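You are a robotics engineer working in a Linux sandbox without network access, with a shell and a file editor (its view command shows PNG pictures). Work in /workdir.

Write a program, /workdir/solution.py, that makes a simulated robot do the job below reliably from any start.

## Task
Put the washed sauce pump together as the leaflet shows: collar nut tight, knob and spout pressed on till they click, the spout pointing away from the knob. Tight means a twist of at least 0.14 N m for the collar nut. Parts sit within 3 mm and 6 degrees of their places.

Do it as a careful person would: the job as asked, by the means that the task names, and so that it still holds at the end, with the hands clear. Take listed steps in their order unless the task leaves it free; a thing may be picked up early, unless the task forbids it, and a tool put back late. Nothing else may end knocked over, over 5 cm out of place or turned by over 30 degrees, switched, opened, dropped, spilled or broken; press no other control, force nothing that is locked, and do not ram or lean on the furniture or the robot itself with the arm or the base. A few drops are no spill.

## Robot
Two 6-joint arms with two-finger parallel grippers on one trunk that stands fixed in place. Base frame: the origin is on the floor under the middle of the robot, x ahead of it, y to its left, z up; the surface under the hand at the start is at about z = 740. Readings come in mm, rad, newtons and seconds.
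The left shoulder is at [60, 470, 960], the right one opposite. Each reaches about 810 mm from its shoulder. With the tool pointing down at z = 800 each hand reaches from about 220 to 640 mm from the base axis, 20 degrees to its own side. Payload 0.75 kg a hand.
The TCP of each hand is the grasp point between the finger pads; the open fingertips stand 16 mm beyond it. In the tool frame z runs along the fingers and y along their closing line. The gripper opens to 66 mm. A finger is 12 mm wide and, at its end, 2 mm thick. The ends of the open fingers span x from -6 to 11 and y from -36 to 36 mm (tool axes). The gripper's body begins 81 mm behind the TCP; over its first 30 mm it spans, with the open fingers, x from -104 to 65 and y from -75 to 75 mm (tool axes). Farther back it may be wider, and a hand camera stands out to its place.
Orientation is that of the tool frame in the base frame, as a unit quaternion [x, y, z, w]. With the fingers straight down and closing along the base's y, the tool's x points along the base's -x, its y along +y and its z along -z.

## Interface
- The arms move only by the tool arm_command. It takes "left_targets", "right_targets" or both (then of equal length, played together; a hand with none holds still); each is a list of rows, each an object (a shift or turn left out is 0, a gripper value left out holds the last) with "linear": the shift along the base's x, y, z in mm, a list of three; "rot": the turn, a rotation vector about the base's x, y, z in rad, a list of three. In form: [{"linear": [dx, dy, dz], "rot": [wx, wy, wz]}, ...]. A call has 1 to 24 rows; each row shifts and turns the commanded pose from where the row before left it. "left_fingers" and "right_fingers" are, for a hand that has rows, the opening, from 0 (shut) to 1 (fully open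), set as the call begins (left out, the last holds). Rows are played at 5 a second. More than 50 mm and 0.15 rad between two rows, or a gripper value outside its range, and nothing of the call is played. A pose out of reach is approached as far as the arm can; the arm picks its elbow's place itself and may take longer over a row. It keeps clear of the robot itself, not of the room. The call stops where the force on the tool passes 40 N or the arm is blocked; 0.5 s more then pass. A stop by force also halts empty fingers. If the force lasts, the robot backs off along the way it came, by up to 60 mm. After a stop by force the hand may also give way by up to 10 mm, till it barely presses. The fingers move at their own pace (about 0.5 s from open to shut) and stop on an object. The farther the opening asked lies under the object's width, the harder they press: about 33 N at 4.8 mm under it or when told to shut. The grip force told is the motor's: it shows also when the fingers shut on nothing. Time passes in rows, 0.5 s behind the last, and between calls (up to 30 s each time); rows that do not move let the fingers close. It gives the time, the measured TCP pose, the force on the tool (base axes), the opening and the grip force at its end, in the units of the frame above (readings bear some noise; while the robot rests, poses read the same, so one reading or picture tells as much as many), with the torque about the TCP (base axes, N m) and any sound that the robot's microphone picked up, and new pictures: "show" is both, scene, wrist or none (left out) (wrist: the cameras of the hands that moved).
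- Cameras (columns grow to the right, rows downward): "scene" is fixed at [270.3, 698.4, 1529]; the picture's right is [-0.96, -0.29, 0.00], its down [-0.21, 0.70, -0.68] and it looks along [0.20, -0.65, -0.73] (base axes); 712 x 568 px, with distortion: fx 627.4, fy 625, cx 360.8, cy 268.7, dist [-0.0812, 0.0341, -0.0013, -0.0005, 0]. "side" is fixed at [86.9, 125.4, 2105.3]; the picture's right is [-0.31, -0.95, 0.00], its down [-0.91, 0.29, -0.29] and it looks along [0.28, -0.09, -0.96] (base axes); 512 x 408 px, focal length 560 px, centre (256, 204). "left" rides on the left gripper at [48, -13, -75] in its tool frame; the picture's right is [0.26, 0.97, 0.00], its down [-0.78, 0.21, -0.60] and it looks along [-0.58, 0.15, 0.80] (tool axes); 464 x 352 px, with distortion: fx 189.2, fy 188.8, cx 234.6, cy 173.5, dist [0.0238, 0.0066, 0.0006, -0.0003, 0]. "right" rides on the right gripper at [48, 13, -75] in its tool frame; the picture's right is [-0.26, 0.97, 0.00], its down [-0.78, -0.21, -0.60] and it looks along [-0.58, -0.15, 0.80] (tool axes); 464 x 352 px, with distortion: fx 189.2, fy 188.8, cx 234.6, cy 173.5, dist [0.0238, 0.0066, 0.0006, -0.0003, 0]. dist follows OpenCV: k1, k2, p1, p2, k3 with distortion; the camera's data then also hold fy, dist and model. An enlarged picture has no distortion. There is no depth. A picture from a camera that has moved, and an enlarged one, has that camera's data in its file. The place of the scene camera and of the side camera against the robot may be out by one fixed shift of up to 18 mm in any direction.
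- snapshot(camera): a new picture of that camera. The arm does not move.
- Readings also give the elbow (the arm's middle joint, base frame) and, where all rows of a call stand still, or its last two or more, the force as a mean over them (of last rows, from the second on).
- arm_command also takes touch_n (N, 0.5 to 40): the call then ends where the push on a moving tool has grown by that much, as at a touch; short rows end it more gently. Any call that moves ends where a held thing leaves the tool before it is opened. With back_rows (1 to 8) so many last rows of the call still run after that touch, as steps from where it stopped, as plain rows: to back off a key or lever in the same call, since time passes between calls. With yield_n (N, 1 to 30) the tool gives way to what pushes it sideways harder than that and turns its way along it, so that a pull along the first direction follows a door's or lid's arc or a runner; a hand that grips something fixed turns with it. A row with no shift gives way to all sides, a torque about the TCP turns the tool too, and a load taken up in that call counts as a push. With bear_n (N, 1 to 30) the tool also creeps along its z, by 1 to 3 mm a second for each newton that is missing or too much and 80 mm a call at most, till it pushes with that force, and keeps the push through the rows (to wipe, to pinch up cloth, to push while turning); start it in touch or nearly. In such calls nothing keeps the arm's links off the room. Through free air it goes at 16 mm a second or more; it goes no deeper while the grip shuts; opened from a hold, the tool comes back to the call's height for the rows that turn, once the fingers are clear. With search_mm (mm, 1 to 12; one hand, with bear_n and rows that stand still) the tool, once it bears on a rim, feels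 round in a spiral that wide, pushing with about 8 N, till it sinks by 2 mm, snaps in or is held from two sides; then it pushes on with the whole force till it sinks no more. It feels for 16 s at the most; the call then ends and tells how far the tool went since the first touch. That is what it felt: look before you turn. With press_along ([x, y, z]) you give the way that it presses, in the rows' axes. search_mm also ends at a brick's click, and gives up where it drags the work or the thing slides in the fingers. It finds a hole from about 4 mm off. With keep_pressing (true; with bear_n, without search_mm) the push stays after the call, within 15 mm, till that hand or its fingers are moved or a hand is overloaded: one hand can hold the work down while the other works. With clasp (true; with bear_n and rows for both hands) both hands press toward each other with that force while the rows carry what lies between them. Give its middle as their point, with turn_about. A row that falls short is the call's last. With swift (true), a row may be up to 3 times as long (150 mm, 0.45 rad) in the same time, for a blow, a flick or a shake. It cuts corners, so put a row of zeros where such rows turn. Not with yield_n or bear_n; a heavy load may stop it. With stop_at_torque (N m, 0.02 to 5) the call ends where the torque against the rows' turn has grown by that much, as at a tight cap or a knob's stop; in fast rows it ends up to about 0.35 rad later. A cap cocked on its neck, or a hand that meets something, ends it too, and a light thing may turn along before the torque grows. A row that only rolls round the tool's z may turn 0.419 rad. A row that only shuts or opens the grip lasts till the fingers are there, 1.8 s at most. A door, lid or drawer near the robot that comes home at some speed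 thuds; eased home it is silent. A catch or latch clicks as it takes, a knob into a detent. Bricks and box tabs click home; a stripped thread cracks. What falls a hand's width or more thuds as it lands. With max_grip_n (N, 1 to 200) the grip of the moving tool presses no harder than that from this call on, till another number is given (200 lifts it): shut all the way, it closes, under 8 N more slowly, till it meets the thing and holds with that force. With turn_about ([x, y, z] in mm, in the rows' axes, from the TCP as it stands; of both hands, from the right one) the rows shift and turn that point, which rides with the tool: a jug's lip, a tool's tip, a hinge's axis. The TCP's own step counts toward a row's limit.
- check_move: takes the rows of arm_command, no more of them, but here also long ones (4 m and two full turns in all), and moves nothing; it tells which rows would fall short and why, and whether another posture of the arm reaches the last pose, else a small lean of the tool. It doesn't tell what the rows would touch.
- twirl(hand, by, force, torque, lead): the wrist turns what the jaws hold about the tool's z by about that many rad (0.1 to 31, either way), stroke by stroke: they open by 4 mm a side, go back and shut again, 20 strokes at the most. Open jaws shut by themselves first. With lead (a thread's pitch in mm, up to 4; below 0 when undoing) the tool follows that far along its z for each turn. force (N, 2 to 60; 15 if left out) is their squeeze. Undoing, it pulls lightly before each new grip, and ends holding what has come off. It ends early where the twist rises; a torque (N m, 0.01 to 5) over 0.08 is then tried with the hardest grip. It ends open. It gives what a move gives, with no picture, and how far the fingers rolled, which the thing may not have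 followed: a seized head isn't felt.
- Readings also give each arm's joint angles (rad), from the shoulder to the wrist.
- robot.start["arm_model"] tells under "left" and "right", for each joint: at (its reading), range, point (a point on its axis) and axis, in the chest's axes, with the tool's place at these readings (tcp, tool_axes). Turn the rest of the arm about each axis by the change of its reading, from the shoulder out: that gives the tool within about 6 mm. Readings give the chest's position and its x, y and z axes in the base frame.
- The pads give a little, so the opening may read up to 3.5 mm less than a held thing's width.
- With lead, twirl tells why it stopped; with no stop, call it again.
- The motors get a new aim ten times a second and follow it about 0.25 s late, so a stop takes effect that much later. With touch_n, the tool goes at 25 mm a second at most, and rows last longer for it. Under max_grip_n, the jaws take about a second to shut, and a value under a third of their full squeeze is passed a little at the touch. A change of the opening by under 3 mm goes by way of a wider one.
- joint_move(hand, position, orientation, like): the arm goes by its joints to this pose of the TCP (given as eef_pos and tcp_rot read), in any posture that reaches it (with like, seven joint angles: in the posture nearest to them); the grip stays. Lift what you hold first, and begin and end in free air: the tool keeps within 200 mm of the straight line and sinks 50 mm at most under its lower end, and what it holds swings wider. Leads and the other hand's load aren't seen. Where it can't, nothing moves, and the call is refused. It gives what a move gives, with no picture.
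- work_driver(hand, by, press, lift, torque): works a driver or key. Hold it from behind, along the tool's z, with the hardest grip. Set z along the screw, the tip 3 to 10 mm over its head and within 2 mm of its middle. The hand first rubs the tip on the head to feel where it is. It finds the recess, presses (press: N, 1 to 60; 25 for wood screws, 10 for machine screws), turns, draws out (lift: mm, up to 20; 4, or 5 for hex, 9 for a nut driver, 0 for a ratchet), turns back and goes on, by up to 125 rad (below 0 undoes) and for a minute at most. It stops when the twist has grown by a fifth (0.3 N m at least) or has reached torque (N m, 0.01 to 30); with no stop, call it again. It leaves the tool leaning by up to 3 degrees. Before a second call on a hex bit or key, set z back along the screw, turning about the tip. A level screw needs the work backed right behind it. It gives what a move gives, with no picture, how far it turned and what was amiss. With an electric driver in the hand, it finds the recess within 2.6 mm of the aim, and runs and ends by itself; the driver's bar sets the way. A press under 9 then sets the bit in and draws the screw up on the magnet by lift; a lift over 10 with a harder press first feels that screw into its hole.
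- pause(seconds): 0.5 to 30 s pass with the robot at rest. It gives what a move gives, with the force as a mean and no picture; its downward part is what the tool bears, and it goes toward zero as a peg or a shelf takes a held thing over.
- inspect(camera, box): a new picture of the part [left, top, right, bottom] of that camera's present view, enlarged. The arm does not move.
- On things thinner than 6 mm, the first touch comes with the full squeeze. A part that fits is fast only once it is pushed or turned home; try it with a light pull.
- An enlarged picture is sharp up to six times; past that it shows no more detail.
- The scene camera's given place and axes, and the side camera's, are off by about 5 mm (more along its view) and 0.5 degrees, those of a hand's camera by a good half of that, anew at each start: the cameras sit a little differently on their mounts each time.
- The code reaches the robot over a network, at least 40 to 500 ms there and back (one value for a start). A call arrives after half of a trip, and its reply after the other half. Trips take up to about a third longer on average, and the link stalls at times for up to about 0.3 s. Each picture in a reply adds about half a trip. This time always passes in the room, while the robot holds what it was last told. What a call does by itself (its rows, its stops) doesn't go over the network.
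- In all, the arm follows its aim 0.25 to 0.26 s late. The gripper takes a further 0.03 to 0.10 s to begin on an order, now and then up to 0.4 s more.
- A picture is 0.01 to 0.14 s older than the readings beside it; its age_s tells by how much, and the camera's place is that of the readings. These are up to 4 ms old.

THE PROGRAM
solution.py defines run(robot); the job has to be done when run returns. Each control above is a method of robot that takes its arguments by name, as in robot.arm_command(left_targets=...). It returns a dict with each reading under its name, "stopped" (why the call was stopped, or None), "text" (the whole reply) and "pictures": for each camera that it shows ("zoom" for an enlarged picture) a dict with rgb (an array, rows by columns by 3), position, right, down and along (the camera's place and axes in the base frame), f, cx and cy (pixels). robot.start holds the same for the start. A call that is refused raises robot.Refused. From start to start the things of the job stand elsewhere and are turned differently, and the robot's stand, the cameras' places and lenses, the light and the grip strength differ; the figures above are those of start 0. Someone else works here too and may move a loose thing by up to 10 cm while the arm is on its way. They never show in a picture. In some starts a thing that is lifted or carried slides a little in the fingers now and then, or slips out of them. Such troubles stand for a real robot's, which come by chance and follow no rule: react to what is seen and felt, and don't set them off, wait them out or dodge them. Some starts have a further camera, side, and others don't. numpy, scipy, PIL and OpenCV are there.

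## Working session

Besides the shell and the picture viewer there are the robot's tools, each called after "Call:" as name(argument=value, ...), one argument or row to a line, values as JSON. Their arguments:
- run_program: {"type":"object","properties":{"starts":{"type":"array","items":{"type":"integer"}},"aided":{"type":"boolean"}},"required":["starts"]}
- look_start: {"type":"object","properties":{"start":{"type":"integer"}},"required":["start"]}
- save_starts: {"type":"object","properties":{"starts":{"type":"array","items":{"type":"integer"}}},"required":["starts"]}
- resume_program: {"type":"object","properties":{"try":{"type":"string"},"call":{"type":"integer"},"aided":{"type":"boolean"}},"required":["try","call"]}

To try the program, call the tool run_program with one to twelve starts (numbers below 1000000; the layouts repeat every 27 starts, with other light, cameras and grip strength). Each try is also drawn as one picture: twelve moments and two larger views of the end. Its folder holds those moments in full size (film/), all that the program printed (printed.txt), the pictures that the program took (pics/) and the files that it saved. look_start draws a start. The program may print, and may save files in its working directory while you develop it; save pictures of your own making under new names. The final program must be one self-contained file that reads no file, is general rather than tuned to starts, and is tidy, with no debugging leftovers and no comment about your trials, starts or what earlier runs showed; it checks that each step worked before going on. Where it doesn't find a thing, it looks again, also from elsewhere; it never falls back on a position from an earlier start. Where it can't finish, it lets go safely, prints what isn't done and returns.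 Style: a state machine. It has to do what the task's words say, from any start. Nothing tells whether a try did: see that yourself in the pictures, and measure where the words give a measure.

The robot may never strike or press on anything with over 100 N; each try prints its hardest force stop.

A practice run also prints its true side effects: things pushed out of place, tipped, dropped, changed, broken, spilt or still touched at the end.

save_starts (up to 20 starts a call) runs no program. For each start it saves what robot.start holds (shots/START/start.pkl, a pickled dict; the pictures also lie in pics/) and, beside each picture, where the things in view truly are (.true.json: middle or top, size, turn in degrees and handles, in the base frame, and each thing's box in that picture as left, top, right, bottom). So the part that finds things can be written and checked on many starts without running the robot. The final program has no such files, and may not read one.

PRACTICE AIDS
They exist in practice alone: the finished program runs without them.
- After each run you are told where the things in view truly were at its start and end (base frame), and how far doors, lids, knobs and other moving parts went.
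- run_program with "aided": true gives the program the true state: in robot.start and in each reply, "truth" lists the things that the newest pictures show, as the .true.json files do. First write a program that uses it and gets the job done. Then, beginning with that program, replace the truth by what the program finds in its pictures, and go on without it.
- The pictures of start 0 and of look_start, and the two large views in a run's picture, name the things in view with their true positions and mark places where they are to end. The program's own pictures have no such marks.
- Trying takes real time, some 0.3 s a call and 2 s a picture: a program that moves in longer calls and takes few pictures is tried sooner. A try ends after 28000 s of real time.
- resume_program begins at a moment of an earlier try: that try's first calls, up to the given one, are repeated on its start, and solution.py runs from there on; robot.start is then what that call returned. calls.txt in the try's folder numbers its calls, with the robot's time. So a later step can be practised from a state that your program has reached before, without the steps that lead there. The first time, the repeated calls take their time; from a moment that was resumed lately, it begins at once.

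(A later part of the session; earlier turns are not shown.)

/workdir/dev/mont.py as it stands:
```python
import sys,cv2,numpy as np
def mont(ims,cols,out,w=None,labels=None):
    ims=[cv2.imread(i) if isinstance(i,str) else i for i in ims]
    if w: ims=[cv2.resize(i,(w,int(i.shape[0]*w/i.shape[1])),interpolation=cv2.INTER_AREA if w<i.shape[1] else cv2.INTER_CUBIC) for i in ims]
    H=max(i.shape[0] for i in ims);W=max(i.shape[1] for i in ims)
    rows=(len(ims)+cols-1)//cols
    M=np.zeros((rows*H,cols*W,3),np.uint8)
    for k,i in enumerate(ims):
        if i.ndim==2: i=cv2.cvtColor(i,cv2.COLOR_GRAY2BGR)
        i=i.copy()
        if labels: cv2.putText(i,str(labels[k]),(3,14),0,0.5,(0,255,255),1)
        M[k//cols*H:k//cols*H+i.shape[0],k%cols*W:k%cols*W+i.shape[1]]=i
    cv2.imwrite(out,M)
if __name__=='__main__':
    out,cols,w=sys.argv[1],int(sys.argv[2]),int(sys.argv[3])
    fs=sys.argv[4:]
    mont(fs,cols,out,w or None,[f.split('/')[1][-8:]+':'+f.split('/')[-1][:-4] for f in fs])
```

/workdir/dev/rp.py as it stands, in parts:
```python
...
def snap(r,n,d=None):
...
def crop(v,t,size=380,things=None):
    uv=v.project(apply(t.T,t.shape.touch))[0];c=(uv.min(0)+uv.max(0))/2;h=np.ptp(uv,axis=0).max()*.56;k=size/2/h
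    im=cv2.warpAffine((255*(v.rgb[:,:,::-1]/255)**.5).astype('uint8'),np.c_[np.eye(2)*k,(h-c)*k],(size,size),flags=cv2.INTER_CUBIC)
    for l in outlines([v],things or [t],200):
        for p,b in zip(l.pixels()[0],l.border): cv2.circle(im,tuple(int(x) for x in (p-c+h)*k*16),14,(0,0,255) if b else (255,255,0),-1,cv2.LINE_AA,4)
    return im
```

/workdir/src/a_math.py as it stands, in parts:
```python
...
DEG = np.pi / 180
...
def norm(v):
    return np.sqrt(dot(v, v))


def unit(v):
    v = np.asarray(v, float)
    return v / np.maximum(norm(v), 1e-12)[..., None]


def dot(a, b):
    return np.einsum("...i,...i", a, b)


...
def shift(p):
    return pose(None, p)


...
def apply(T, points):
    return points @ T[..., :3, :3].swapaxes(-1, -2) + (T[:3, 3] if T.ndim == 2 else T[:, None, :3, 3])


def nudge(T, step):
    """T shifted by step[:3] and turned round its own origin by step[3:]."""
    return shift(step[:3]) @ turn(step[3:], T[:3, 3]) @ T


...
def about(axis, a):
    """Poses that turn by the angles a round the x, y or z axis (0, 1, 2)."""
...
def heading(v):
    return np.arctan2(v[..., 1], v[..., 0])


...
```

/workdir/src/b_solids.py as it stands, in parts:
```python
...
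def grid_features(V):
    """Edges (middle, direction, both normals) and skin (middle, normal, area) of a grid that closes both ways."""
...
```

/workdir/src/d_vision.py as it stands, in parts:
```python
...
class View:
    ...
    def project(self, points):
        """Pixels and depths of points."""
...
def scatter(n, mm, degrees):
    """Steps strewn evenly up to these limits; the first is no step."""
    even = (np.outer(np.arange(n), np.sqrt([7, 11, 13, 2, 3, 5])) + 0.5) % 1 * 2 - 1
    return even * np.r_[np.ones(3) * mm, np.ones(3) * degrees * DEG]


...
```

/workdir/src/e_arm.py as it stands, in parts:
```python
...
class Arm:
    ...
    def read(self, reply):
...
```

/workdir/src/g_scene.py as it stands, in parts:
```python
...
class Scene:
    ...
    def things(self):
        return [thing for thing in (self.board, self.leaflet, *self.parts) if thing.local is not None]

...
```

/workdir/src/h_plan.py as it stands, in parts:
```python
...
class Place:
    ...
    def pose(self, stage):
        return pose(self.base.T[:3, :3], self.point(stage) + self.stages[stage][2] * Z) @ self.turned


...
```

View /workdir/v/a.png

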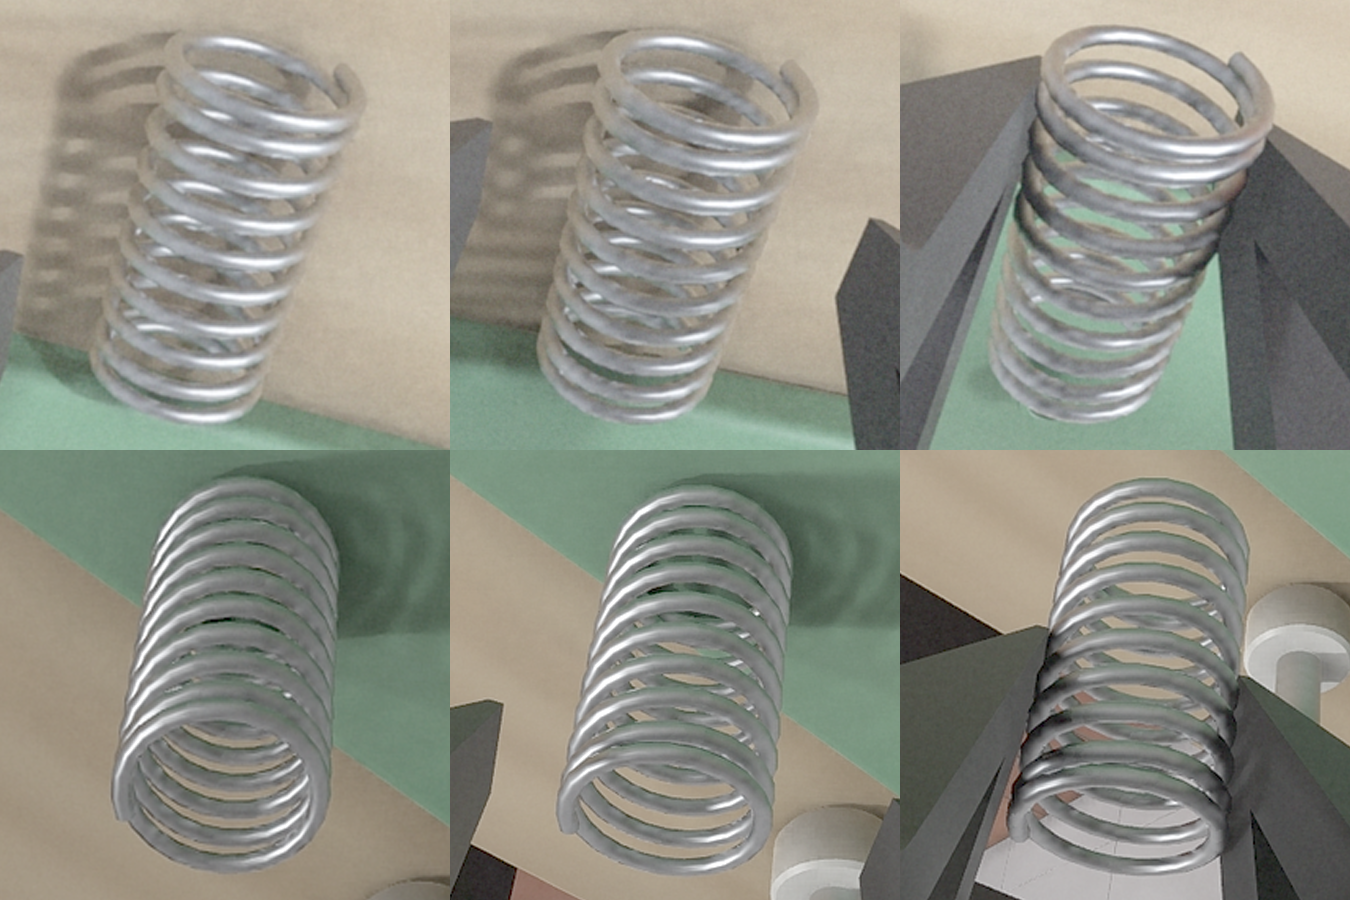

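```bash
cd /workdir && cat > dev/t_coil.py <<'E'
exec(open('/workdir/dev/rp.py').read())
class Coil:
    def __init__(self, colour, radius, wire, turns, heights,hand=1):
        self.colour, self.radius, self.wire, self.turns, self.heights,self.hand = colour, radius, wire, turns, heights,hand
        self.low, self.high = np.array([-radius, -radius, heights[0]]) - wire, np.array([radius, radius, heights[-1]]) + wire
    def distance(self, points):
        phase = self.hand*heading(points) / (2 * np.pi)
        t = np.rint(np.interp(points[..., 2], self.heights, self.turns) - phase) + phase
        return np.hypot(norm(points[..., :2]) - self.radius, points[..., 2] - np.interp(t, self.turns, self.heights)) - self.wire
    def line(self,n=200):
        t = np.linspace(0, self.turns[-1], n)
        out = about(2, self.hand*2 * np.pi * t)[:, :3, 0]
        return self.radius * out + np.outer(np.interp(t, self.turns, self.heights), Z),out
    def features(self):
        line,out=self.line()
        a = np.linspace(0, 2 * np.pi, 12, endpoint=False)[:, None, None]
        wall = line + self.wire * (np.cos(a) * out - self.hand*np.sin(a) * Z)
        return grid_features(np.concatenate([line[0] + 0 * a, wall, line[-1] + 0 * a], 1))
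def ridge(v,t):
    s=v.f[0]/v.project(t.middle)[1];g=np.log(v.rgb[...,2].astype('f4')+25)
    G=lambda x,k: cv2.GaussianBlur(x,(0,0),k*s)
    d=G(g,.4)-G(g,1.3);return d/np.sqrt(G(d*d,2)+.03**2)
if __name__=='__main__':
  from scipy.optimize import minimize
  V=[snap(r,n) for r,n in (('018_start14',184),('018_start14',186),('018_start14',190),('018_start2',152),('018_start2',154),('018_start2',158))]
  R=[ridge(v,v.things['spring']) for v in V]
  def sc(v,m,T,L,out):
    p=apply(T,L);w=np.where(dot(out@T[:3,:3].T,unit(v.eye.T[:3,3]-p))>-.1,1,.4)
    return (cv2.remap(m,v.project(p)[0][None].astype('f4'),None,cv2.INTER_LINEAR)[0]@w)/w.sum()
  best=0
  for hand in(1,-1):
   for N,e in((9,1),(9.5,1),(10,1),(10,.75),(10.5,1),(11,1)):
    c=Coil('steel',10.8,1,(0,e,N-e,N),(1,1+2*e,44-2*e,44),hand);L,out=c.line(400);res=[]
    for v,m in zip(V,R):
        T0=v.things['spring'].T;cand=[T0@shift(22*Z)@nudge(pose(),s)@shift(-22*Z) for s in scatter(1500,1.5,(4,4,180))]
        cand.sort(key=lambda T:-sc(v,m,T,L,out));rr=[]
        for T in cand[:2]:
            f=lambda x:T@shift(22*Z)@nudge(pose(),x*(1,1,1,.05,.05,.5))@shift(-22*Z)
            o=minimize(lambda x:-sc(v,m,f(x),L,out),np.zeros(6),method='Nelder-Mead',options=dict(initial_simplex=np.vstack([np.zeros(6),.6*np.eye(6)]),maxfev=300));rr.append((-o.fun,f(o.x)))
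        res.append(max(rr,key=lambda r:r[0]))
    s=[r[0] for r in res];print(hand,N,e,' '.join('%.2f'%x for x in s),np.mean(s).round(3))
    if np.mean(s)>best: best=np.mean(s);B=(L,res)
  ims=[]
  for v,(s,T) in zip(V,B[1]):
    v.rgb=v.rgb.copy()
    for p in v.project(apply(T,B[0]))[0]: cv2.circle(v.rgb,tuple(int(x) for x in p*16),10,(255,0,0),-1,cv2.LINE_AA,4)
    ims.append(crop(v,v.things['spring'],400,[v.things['leaflet']]));print(T[:3,2]/DEG)
  mont(ims,3,'/workdir/v/a.png')
E
python3 dev/t_coil.py
```

```text
1 9 1 0.39 0.46 0.34 0.69 0.57 0.28 0.456
1 9.5 1 0.62 0.60 0.37 0.72 0.69 0.31 0.552
1 10 1 0.74 0.72 0.43 0.81 0.70 0.28 0.614
1 10 0.75 0.70 0.72 0.45 0.80 0.72 0.33 0.62
1 10.5 1 0.72 0.56 0.44 0.77 0.60 0.22 0.553
1 11 1 0.56 0.25 0.40 0.59 0.58 0.22 0.433
-1 9 1 0.44 0.50 0.33 0.72 0.58 0.22 0.465
-1 9.5 1 0.58 0.58 0.36 0.76 0.68 0.29 0.542
-1 10 1 0.62 0.59 0.44 0.76 0.70 0.30 0.569
-1 10 0.75 0.65 0.66 0.48 0.76 0.64 0.34 0.587
-1 10.5 1 0.68 0.64 0.45 0.67 0.59 0.30 0.557
-1 11 1 0.21 0.26 0.41 0.62 0.43 0.16 0.349
[57.  -1.1  5.8]
[57.3 -0.3  0. ]
[-57.3  -2.1  -0.6]
[-0.6  0.3 57.3]
[-0.1  0.1 57.3]
[-0.6  5.1 57.1]
```

View /workdir/v/a.png

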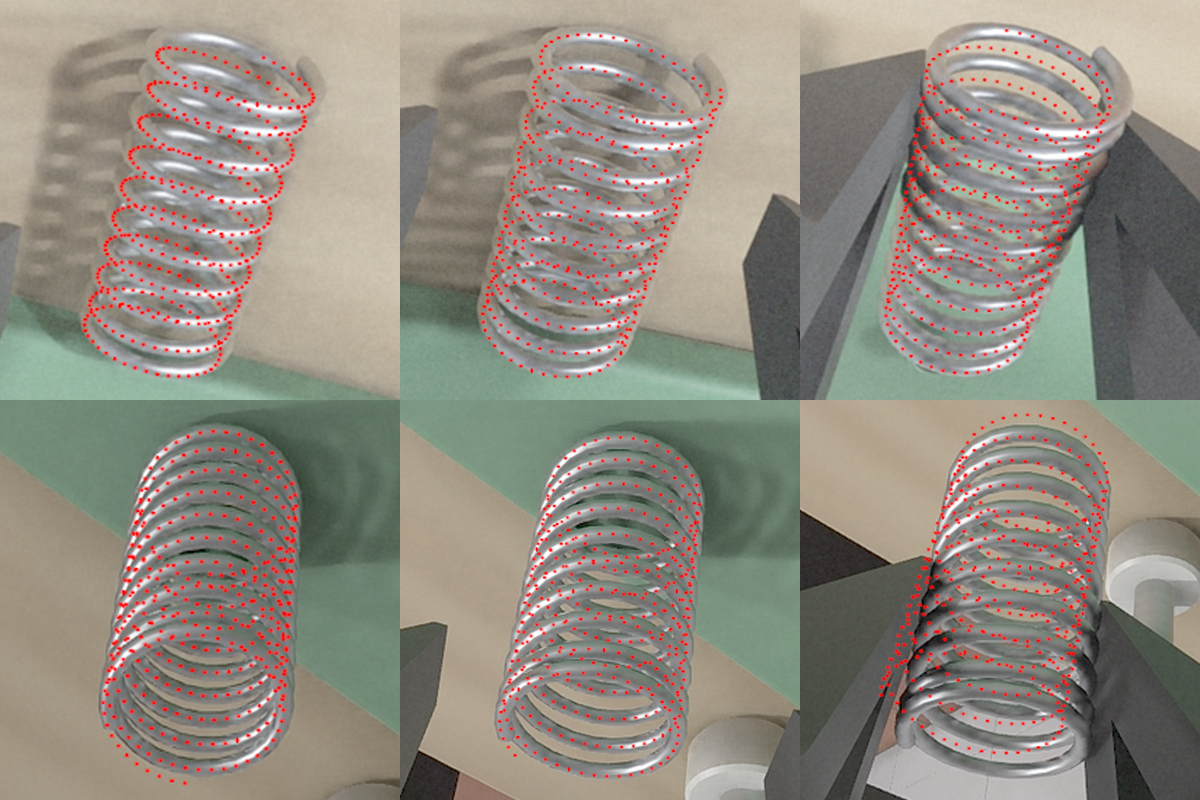

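```bash
cd /workdir && wc -l src/*.py dev/*.py && cat src/a_math.py src/b_solids.py src/c_shapes.py
```

```text
   121 src/a_math.py
   218 src/b_solids.py
    73 src/c_shapes.py
   414 src/d_vision.py
   220 src/e_arm.py
    85 src/f_parts.py
   207 src/g_scene.py
   204 src/h_plan.py
   187 src/i_hand.py
   285 src/j_job.py
    74 dev/base.py
     5 dev/build.py
   121 dev/dims.py
     9 dev/ed.py
   127 dev/h.py
    17 dev/lib.py
    17 dev/mont.py
     9 dev/off.py
    47 dev/rp.py
    10 dev/show.py
    48 dev/t_coil.py
    15 dev/t_d.py
    14 dev/t_find.py
    33 dev/t_id.py
    25 dev/t_id2.py
    16 dev/t_k.py
     9 dev/t_lid.py
    27 dev/t_plan.py
    42 dev/t_survey.py
    11 dev/tr.py
    17 dev/x_nut.py
    30 dev/x_side.py
  2737 total
import collections
import contextlib
import copy
import functools
import itertools

import cv2
import numpy as np
from scipy.spatial import ConvexHull
from scipy.spatial.transform import Rotation

# ---------------------------------------------------------------- poses (mm, rad)

DEG = np.pi / 180
X, Y, Z = np.eye(3)


def norm(v):
    return np.sqrt(dot(v, v))


def unit(v):
    v = np.asarray(v, float)
    return v / np.maximum(norm(v), 1e-12)[..., None]


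def dot(a, b):
    return np.einsum("...i,...i", a, b)


def angle(a, b):
    return np.arccos(np.clip(dot(unit(a), unit(b)), -1, 1))


def ramp(value, zero, one):
    return np.clip((value - zero) / (one - zero), 0, 1)


def pose(R=None, p=(0, 0, 0)):
    T = np.eye(4)
    T[:3, 3] = p
    if R is not None:
        T[:3, :3] = R
    return T


def shift(p):
    return pose(None, p)


def turn(w, about=(0, 0, 0)):
    """The motion that turns by the rotation vector w round a point."""
    R = cv2.Rodrigues(np.asarray(w, float))[0]
    return pose(R, about - R @ np.asarray(about, float))


def rotvec(T):
    return Rotation.from_matrix(T[..., :3, :3]).as_rotvec()


def inv(T):
    return np.linalg.inv(T)


def apply(T, points):
    return points @ T[..., :3, :3].swapaxes(-1, -2) + (T[:3, 3] if T.ndim == 2 else T[:, None, :3, 3])


def nudge(T, step):
    """T shifted by step[:3] and turned round its own origin by step[3:]."""
    return shift(step[:3]) @ turn(step[3:], T[:3, 3]) @ T


def step_to(T, goal):
    return np.r_[goal[:3, 3] - T[:3, 3], rotvec(goal[:3, :3] @ T[:3, :3].T)]


def swing(a, b):
    """The smallest rotation vector that takes the direction a to b."""
    axis = np.cross(a, b)
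    if norm(axis) < 1e-9:
        axis = np.cross(a, X if abs(unit(a)[0]) < 0.9 else Y)
    return unit(axis) * angle(a, b)


def spread(mm, degrees):
    """The information matrix of a pose that is known to so many mm and degrees."""
    return np.diag(np.r_[np.ones(3) * mm, np.ones(3) * degrees * DEG] ** -2.0)


def spread_at(T, frame, mm, degrees):
    """The same, with the mm and degrees taken along and round the axes of another frame."""
    A = np.kron(np.eye(2), frame[:3, :3].T)
    A[:3, 3:] = np.cross(frame[:3, 3] - T[:3, 3], frame[:3, :3].T)
    return A.T @ spread(mm, degrees) @ A


def about(axis, a):
    """Poses that turn by the angles a round the x, y or z axis (0, 1, 2)."""
    T = np.tile(np.eye(4), np.shape(a) + (1, 1))
    i, j = (axis + 1) % 3, (axis + 2) % 3
    T[..., i, i] = T[..., j, j] = np.cos(a)
    T[..., j, i], T[..., i, j] = np.sin(a), -np.sin(a)
    return T


def round_z(n, degrees=360):
    return about(2, np.arange(n) * degrees * DEG / n)


def heading(v):
    return np.arctan2(v[..., 1], v[..., 0])


def grid(*axes):
    return np.stack(np.meshgrid(*axes, indexing="ij"), -1).reshape(-1, len(axes)).astype(float)


def thinned(rows, most):
    """At most so many of the rows, picked evenly but not at a steady stride."""
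    return rows if len(rows) <= most else rows[np.sort((np.arange(most) * 0.618034 % 1 * len(rows)).astype(int))]
# ---------------------------------------------------------------- solids


def subdivide(corners, pitch):
    """A closed polygon with points added till no side is longer than pitch."""
    sides = zip(corners, np.roll(corners, -1, 0))
    return np.vstack([np.linspace(a, b, int(norm(b - a) / pitch + 0.987) or 1, endpoint=False) for a, b in sides])


def grid_features(V):
    """Edges (middle, direction, both normals) and skin (middle, normal, area) of a grid that closes both ways."""
    right, up = np.roll(V, -1, 0), np.roll(V, -1, 1)
    far = np.roll(right, -1, 1)
    area = np.cross(far - V, up - right) / 2
    N = unit(area)
    edges = np.vstack([np.dstack([(V + right) / 2, right - V, N, np.roll(N, 1, 1)]).reshape(-1, 12),
                       np.dstack([(V + up) / 2, up - V, N, np.roll(N, 1, 0)]).reshape(-1, 12)])
    skin = np.dstack([(V + right + up + far) / 4, N, norm(area)]).reshape(-1, 7)
    bulge = np.ravel([dot(N - np.roll(N, 1, k), np.roll(V, -1, k) - np.roll(V, 1, k)) for k in (1, 0)])
    edges = edges[(bulge > 1e-4) | (angle(edges[:, 6:9], edges[:, 9:]) > 40 * DEG)]
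    return edges[norm(edges.reshape(-1, 4, 3)[:, 1:]).min(1) > 1e-6], skin[skin[:, 6] > 1e-6]


def arc(centre, radius, first, last, n):
    return [(centre[0] + radius * np.cos(a), centre[1] + radius * np.sin(a)) for a in np.linspace(first, last, n) * DEG]


def slab(radius, low, high, bevel):
    return [(0, low), (radius - bevel, low), (radius, low + bevel), (radius, high - bevel), (radius - bevel, high),
            (0, high)]


def tube(inner, outer, low, high, bevel=0.5, funnel=0.5):
    return [(inner, low), (outer, low), (outer, high - bevel), (outer - bevel, high), (inner + funnel, high),
            (inner, high - funnel)]


def bent(corners, cuts):
    """A line with its corners rounded off, each from so far before it."""
    corners, t = np.array(corners, float), np.linspace(0, 1, 7)[:, None]
    bends = [b + cut * ((1 - t) ** 2 * unit(a - b) + t ** 2 * unit(c - b))
             for a, b, c, cut in zip(corners, corners[1:], corners[2:], cuts)]
    return np.vstack([corners[0], *bends, corners[-1]])


class Lathe:
    """A closed (radius, height) profile swept round a point, or round a rectangle of half sides core."""
    CELL, RIM = 0.25, 12

    def __init__(self, colour, profile, at=(0, 0, 0), core=(0, 0), pitch=3.0):
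        self.colour, self.at, self.core, self.pitch = colour, np.array(at, float), np.array(core, float), pitch
        self.profile = P = np.array(profile, float)
        half = self.core + P[:, 0].max()
        self.low, self.high = self.at + np.r_[-half, P[:, 1].min()], self.at + np.r_[half, P[:, 1].max()]
        inner = self.core.min() + 4 * self.RIM
        self.origin = np.array([-inner, P[:, 1].min() - self.RIM])
        filled = np.where(P[:, :1] > 0, P, P * (0, 1) - (2 * inner, 0))
        mask = np.zeros(((P.max(0) + self.RIM - self.origin) / self.CELL).astype(int)[::-1], np.uint8)
        cv2.fillPoly(mask, [np.rint((filled - self.origin) / self.CELL).astype(np.int32)], 1)
        self.table = self.CELL * (cv2.distanceTransform(1 - mask, cv2.DIST_L2, 5)
                                  - cv2.distanceTransform(mask, cv2.DIST_L2, 5) + mask)

    def distance(self, points):
        x, y = (abs(points[..., i] - self.at[i]) - self.core[i] for i in (0, 1))
        r = np.hypot(np.maximum(x, 0), np.maximum(y, 0)) + np.minimum(np.maximum(x, y), 0)
        col, row = (r - self.origin[0]) / self.CELL, (points[..., 2] - self.at[2] - self.origin[1]) / self.CELL
        c, w = np.clip(col, 0, self.table.shape[1] - 1), np.clip(row, 0, self.table.shape[0] - 1)
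        return self.table[(w + 0.5).astype(int), (c + 0.5).astype(int)] + self.CELL * np.hypot(col - c, row - w)

    def features(self):
        path = []
        for k, corner in enumerate([(1, 1), (-1, 1), (-1, -1), (1, -1)]):
            for a in np.linspace(k, k + 1, 7 if self.core.any() else 12, endpoint=self.core.any()) * np.pi / 2:
                path.append(np.r_[self.core * corner, np.cos(a), np.sin(a)])
        path, P = subdivide(np.array(path), self.pitch), subdivide(self.profile, self.pitch)
        xy = path[:, None, :2] + path[:, None, 2:] * P[None, :, :1]
        edges, skin = grid_features(np.dstack([xy, np.broadcast_to(P[:, 1], xy.shape[:2])]) + self.at)
        edges = edges[(abs(edges[:, :2] - self.at[:2]) > self.core + 1e-6).any(1)]
        skin = skin[(abs(skin[:, :2] - self.at[:2]) > self.core + 1e-6).any(1)]
        if self.core.all():
            cells = [(np.arange(n) + 0.5) / n * 2 - 1 for n in np.ceil(2 * self.core / self.pitch)]
            flat = np.array(list(itertools.product(*cells))) * self.core + self.at[:2]
            for (_, z), way in zip(self.profile[self.profile[:, 0] == 0], (-1, 1)):
                rest = z + self.at[2], 0, 0, way, 4 * self.core.prod() / len(flat)
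                skin = np.vstack([skin, np.c_[flat, np.tile(rest, (len(flat), 1))]])
        return edges, skin


class Pipe:
    """A round bar with flat ends along a line of points in the xz plane."""

    def __init__(self, colour, line, radius):
        self.colour, self.line, self.radius = colour, np.array(line, float), radius
        self.low, self.high = self.line.min(0) - radius, self.line.max(0) + radius

    def distance(self, points):
        best = np.full(points.shape[:-1], np.inf)
        for i, (a, b) in enumerate(zip(self.line, self.line[1:])):
            along = (points - a) @ unit(b - a)
            d = norm(points - a - np.clip(along, 0, norm(b - a))[..., None] * unit(b - a)) - self.radius
            best = np.minimum(best, np.maximum(d, along - norm(b - a)) if i == len(self.line) - 2 else d)
        return best

    def features(self):
        line = subdivide(self.line, 3.0)
        line = line[:np.argmin(norm(line - self.line[-1])) + 1]
        way = unit(np.gradient(line, axis=0))
        u = unit(np.cross(way, Y))
        a = np.linspace(0, 2 * np.pi, 24, endpoint=False)[:, None, None]
        wall = line + self.radius * (np.cos(a) * u + np.sin(a) * np.cross(way, u))
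        return grid_features(np.concatenate([line[0] + 0 * a, wall, line[-1] + 0 * a], 1))


class Hull:
    """The convex solid round some corners."""

    def __init__(self, colour, corners, pitch=3.0):
        self.colour, self.hull, self.pitch = colour, ConvexHull(np.array(corners, float)), pitch
        self.planes = np.unique(self.hull.equations.round(5), axis=0)
        self.low, self.high = self.hull.min_bound, self.hull.max_bound

    def distance(self, points):
        outside = norm(np.maximum(0, np.maximum(self.low - points, points - self.high)))
        depth = (points @ self.planes[:, :3].T + self.planes[:, 3]).max(-1)
        return np.where(depth > 0, np.maximum(depth, outside), depth)

    def features(self):
        hull, edges, skin = self.hull, [], []
        for face, corners in enumerate(hull.points[hull.simplices]):
            normal = hull.equations[face, :3]
            for k, other in enumerate(hull.neighbors[face]):
                a, b = corners[k - 2], corners[k - 1]
                n = int(norm(b - a) / self.pitch) + 1
                if other > face and normal @ hull.equations[other, :3] < 0.9999:
                    edges += [np.r_[a + (b - a) * (i + 0.5) / n, (b - a) / n, normal, hull.equations[other, :3]]
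                              for i in range(n)]
            area = norm(np.cross(*(corners[1:] - corners[0]))) / 2
            n = int(area / self.pitch ** 2) + 1
            uv = np.outer(np.arange(1, n + 1), (0.7549, 0.5698)) % 1
            uv = np.where(uv.sum(1, keepdims=True) > 1, 1 - uv, uv)
            skin += [np.r_[p, normal, area / n] for p in corners[0] + uv @ (corners[1:] - corners[0])]
        return np.array(edges), np.array(skin)


def box(colour, low, high, pitch=3.0):
    return Hull(colour, list(itertools.product(*zip(low, high))), pitch)


class Shape:
    """Solids joined, less some holes. Open work has gaps of some width that the eye must fill."""

    def __init__(self, *solids, holes=(), gaps=0):
        self.solids, self.holes, self.gaps = solids, holes, gaps
        edges, skin, colours = [], [], []
        for solid in solids + holes:
            e, s = solid.features()
            if solid in holes:
                s = s[abs(s[:, 5]) < 0.5]
                e[:, [6, 7, 9, 10]] *= -1
                s[:, 3:5] *= -1
            else:
                e, s = e[abs(self.distance(e[:, :3])) < 0.45], s[self.distance(s[:, :3] + s[:, 3:6]) > 0.3]
                s = s[self.distance(s[:, :3]) < 0.5]
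            edges.append(e)
            skin.append(s)
            colours += [solid.colour] * len(s)
        self.edge, self.way, self.left, self.right = np.hsplit(np.vstack(edges), 4)
        self.crease = dot(self.left, self.right) < np.cos(40 * DEG)
        self.skin, self.normal, area = np.hsplit(np.vstack(skin), [3, 6])
        self.area, self.colour = area[:, 0], np.array(colours)
        self.skin_level, self.levels = dot(self.normal, self.skin), (dot(self.left, self.edge), dot(self.right, self.edge))
        self.touch = np.vstack([thinned(self.edge[ConvexHull(self.edge).vertices], 250), thinned(self.edge, 250)])
        self.low, self.high = np.min([s.low for s in solids], 0), np.max([s.high for s in solids], 0)
        self.middle, self.radius = (self.low + self.high) / 2, norm(self.edge - (self.low + self.high) / 2).max()

    def distance(self, points):
        d = np.min([solid.distance(points) for solid in self.solids], 0)
        for hole in self.holes:
            d = np.maximum(d, hole.high[0] - hole.at[0] - norm(points[..., :2] - hole.at[:2]))
        return d

    def hides(self, points, eye, margin):
        """Which points lie behind the shape, grown by the margin, as seen from the eye."""
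        hidden = np.zeros(len(points), bool)
        length, way = norm(eye - points), unit(eye - points) + 1e-9
        for solid in self.solids:
            a, b = (solid.low - margin - points) / way, (solid.high + margin - points) / way
            enter, leave = np.maximum(np.minimum(a, b).max(1), 0), np.minimum(np.maximum(a, b).min(1), length)
            hit = np.flatnonzero((leave > enter) & ~hidden)
            if len(hit):
                n = int(np.clip((leave - enter)[hit].max() / 1.2, 3, 60))
                t = enter[hit, None] + (leave - enter)[hit, None] * (np.arange(n) + 0.5) / n
                ray = points[hit, None] + t[..., None] * way[hit, None]
                hidden[hit] = ((self if self.holes else solid).distance(ray) < margin).any(1)
        return hidden

    def outline(self, eye, most):
        """Indices of the edges that show from the eye, and which of them border on what lies behind."""
        a, b = self.left @ eye > self.levels[0], self.right @ eye > self.levels[1]
        found = np.flatnonzero((a != b) | (a & self.crease))
        sight, way = eye - self.edge[found], self.way[found]
        reach = np.cumsum(np.sqrt(abs(dot(way, way) - dot(way, unit(sight)) ** 2)) / norm(sight))
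        found = found[np.unique(np.searchsorted(reach, np.linspace(0, reach[-1], most, endpoint=False)))]
        return found, (a != b)[found]

    def front(self, eye, most):
        """Indices of skin points that face the eye, spread evenly over what it sees."""
        shown = np.cumsum(self.area * np.maximum(self.normal @ eye - self.skin_level, 0))
        return np.searchsorted(shown, np.sort(np.arange(1, most + 1) * 0.618034 % 1) * shown[-1])

    @functools.cache
    def aspect(self, way):
        """From far off in a direction: points on, along, just outside and inside the outline, with the colours."""
        eye = 900 * unit(np.add(way, (0.11, 0.13, 0.17)))
        (edge, border), skin = self.outline(eye, 120), self.front(eye, 24)
        edge = np.resize(thinned(edge[border & ~self.hides(self.edge[edge], eye, -0.4)], 40), 40)
        rim, out = self.edge[edge], unit(self.left[edge] + self.right[edge])
        return np.vstack([rim, rim + 0.1 * self.way[edge], rim[::2] + 5 * out[::2], self.skin[skin]]), self.colour[skin]
# ---------------------------------------------------------------- what the pump, its board and the hands look like

TABLE, BOARD_TOP = 740.0, 752.0
BARREL_X, OUTLET_X, MOUTH = -25.0, 30.0, 112.0
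NUT_HOME, THREAD = 90.5, 3.0
JAR_FLOOR, JAR_RIM, LID_SKIRT = 8.0, 95.0, 7.0


def jar_guide(side, across, width, length):
    section = (0, JAR_FLOOR), (0, 12), (3.8, 21.7), (7.5, 19.5), (7.4, JAR_FLOOR)
    return Hull("cream", [((side * (width + u), v)[::-1 if across else 1]) + (z,)
                          for v in (-length, length) for u, z in section])


def finger_sides(z):
    """The inner and the outer face of a finger, from the side of the opening."""
    return 0.1 + 0.1 * (16 - z), min(2.4 + 0.47 * (16 - z), 25)


def finger_shape(side):
    plates = ([(8, 16), (-1.5, 16), (20.5, -40), (9.5, -40)],
              [(5, 15), (-1.5, 16), (-21, -38), (-26, -52), (-17.5, -56), (-11, -38)],
              [(19.5, -40), (9.5, -40)] + arc((19.7, -51.5), 8.3, 50, -70, 5),
              [(-27, -54), (-20, -62), (-19, -78), (18, -78), (18, -58)])
    return Shape(*[Hull("black", [(x, side * y, z) for x, z in plate for y in finger_sides(z)], 2) for plate in plates])


def finger_balls():
    """Balls (x, y, z, radius) that fill one finger."""
    balls = []
    for z in 15, 12, 8, 3, -3, -10, -18, -28, -40, -52, -66:
        inner, outer = finger_sides(z)
        r, back, front = (outer - inner) / 2, max(-1.5 - 0.361 * (16 - z), -27), 8 + 0.26 * (16 - z)
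        balls += [(x, inner + r, z, r) for x in np.linspace(back + r, front - r, 3)]
    return np.array(balls)


BOARD = Shape(Lathe("green", slab(2.5, -12, 0, 1.2), core=(137.2, 307), pitch=6),
              Lathe("green", tube(8.5, 14, 0, 22), (-85, -200, 0)), Lathe("green", tube(13.4, 17, 0, 7), (-85, 160, 0)),
              Lathe("green", slab(7.3, -1, 11.7, 1), (-85, 218, 0)),
              *[Lathe("green", tube(4, 6.3, 0, 9), (-85, y, 0)) for y in (-92, -145)])
LEAFLET = Shape(Hull("white", [(x + t, y, z) for x, z in ((0, 0), (134, 265)) for t in (0, 1.5) for y in (-210, 210)], 12))
JAR = Shape(Lathe("cream", [(0, 0), (9.1, 0), (14, 4.9), (14, 93.5), (12.7, JAR_RIM), (9.8, JAR_RIM), (8.5, 93.5),
                            (8.5, JAR_FLOOR), (0, JAR_FLOOR)], core=(61, 36)),
            *[jar_guide(side, *size) for side in (-1, 1) for size in ((True, 19, 44), (False, 44, 19))])
BODY = Shape(Lathe("steel", slab(2, 0, 15, 1), core=(40.7, 16)),
             Lathe("steel", [(13.9, 15), (16, 15), (16, 84), (19.5, 84), (19.5, 87), (16, 87), (16, 110.5),
                             (14.5, MOUTH), (13.9, MOUTH)], (BARREL_X, 0, 0)),
             Lathe("steel", [(9.4, 15), (11.5, 15), (11.5, 110.5), (10, MOUTH), (9.4, MOUTH)], (OUTLET_X, 0, 0)))
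LID = Shape(Lathe("steel", [(0, LID_SKIRT), (14.4, LID_SKIRT), (14.4, 10), (0, 10)], core=(61.6, 36.6)),
            *[box("steel", (x - 1.2, -17.6, 10), (x + 1.2, 17.6, 31.5)) for x in (-74.2, 74.2)],
            *[box("steel", (x - 1, -28, 0), (x + 1, 28, LID_SKIRT)) for x in (-66, 66)],
            holes=tuple(Lathe("steel", [(0, LID_SKIRT), (r, LID_SKIRT), (r, 10), (0, 10)], (x, 0, 0))
                        for x, r in ((BARREL_X, 17), (OUTLET_X, 12.5))))
BALL = Shape(Lathe("red", [(0, -7)] + arc((0, 0), 7, -80, 80, 17) + [(0, 7)]))
SPRING = Shape(Lathe("steel", slab(11.8, 0, 44.5, 0.8)), gaps=5)
PLUNGER = Shape(Lathe("white", slab(12.4, 0, 13.8, 1.3)),
                Lathe("steel", [(0, 13.8), (5, 13.8), (5, 81.2), (3.8, 82), (3.8, 92.2), (2.4, 94), (0, 94)]))
NUT = Shape(Lathe("black", [(17, 0), (21, 0), (22.3, 1.4), (22.3, 25), (20.5, 27.8), (5.9, 27.8), (5.9, 24), (17, 24)]))
RING = Shape(Lathe("yellow", [(5.5, 1), (6.5, 0), (10.5, 0), (10.9, 0.4)] + tube(5.5, 10.9, 0, 12, 0.4, 1)[2:], pitch=2))
KNOB = Shape(Lathe("black", [(0, 12), (4, 12), (4, 1), (5, 0), (12, 0), (18, 5), (18, 18.2), (15, 22), (0, 22)]))
SPOUT = Shape(Lathe("white", [(0, 0), (6.7, 0), (8.2, 1.5), (8.2, 18), (12, 18), (12, 32), (9, 34), (0, 34)]),
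              Pipe("white", bent([(0, 0, 30), (0, 0, 60), (62, 0, 60), (70, 0, 40)], (13.8, 8.8)), 6))
FINGERS = finger_shape(1), finger_shape(-1)
PALM = Shape(box("black", (-39, -76, -103), (26, 76, -78), 30), box("black", (-45, -32, -215), (32, 32, -103), 30),
             box("black", (-114, -26, -132), (-43, 26, -88), 30), box("black", (26, -28, -100), (65, 28, -68), 30))
TRUNK = box("black", (-300, -700, 0), (182, 700, 836), 900)
FINGER_BALLS = finger_balls()
PALM_BALLS = np.array([(x, y, -91, 14) for x in (-8, 5) for y in np.linspace(-64, 64, 7)]
                      + [(x, y, -91, 14) for x in (-26, 14) for y in (-20, 20)]
                      + [(x, y, z, 17) for x, z in ((-98, -104), (-76, -115)) for y in (-11, 11)]
                      + [(-52, 0, -118, 14), (-26, 0, -115, 20), (34, 0, -92, 13), (52, -14, -81, 14), (52, 14, -81, 14)]
                      + [(0, 0, z, 33) for z in (-135, -165, -200)])
```

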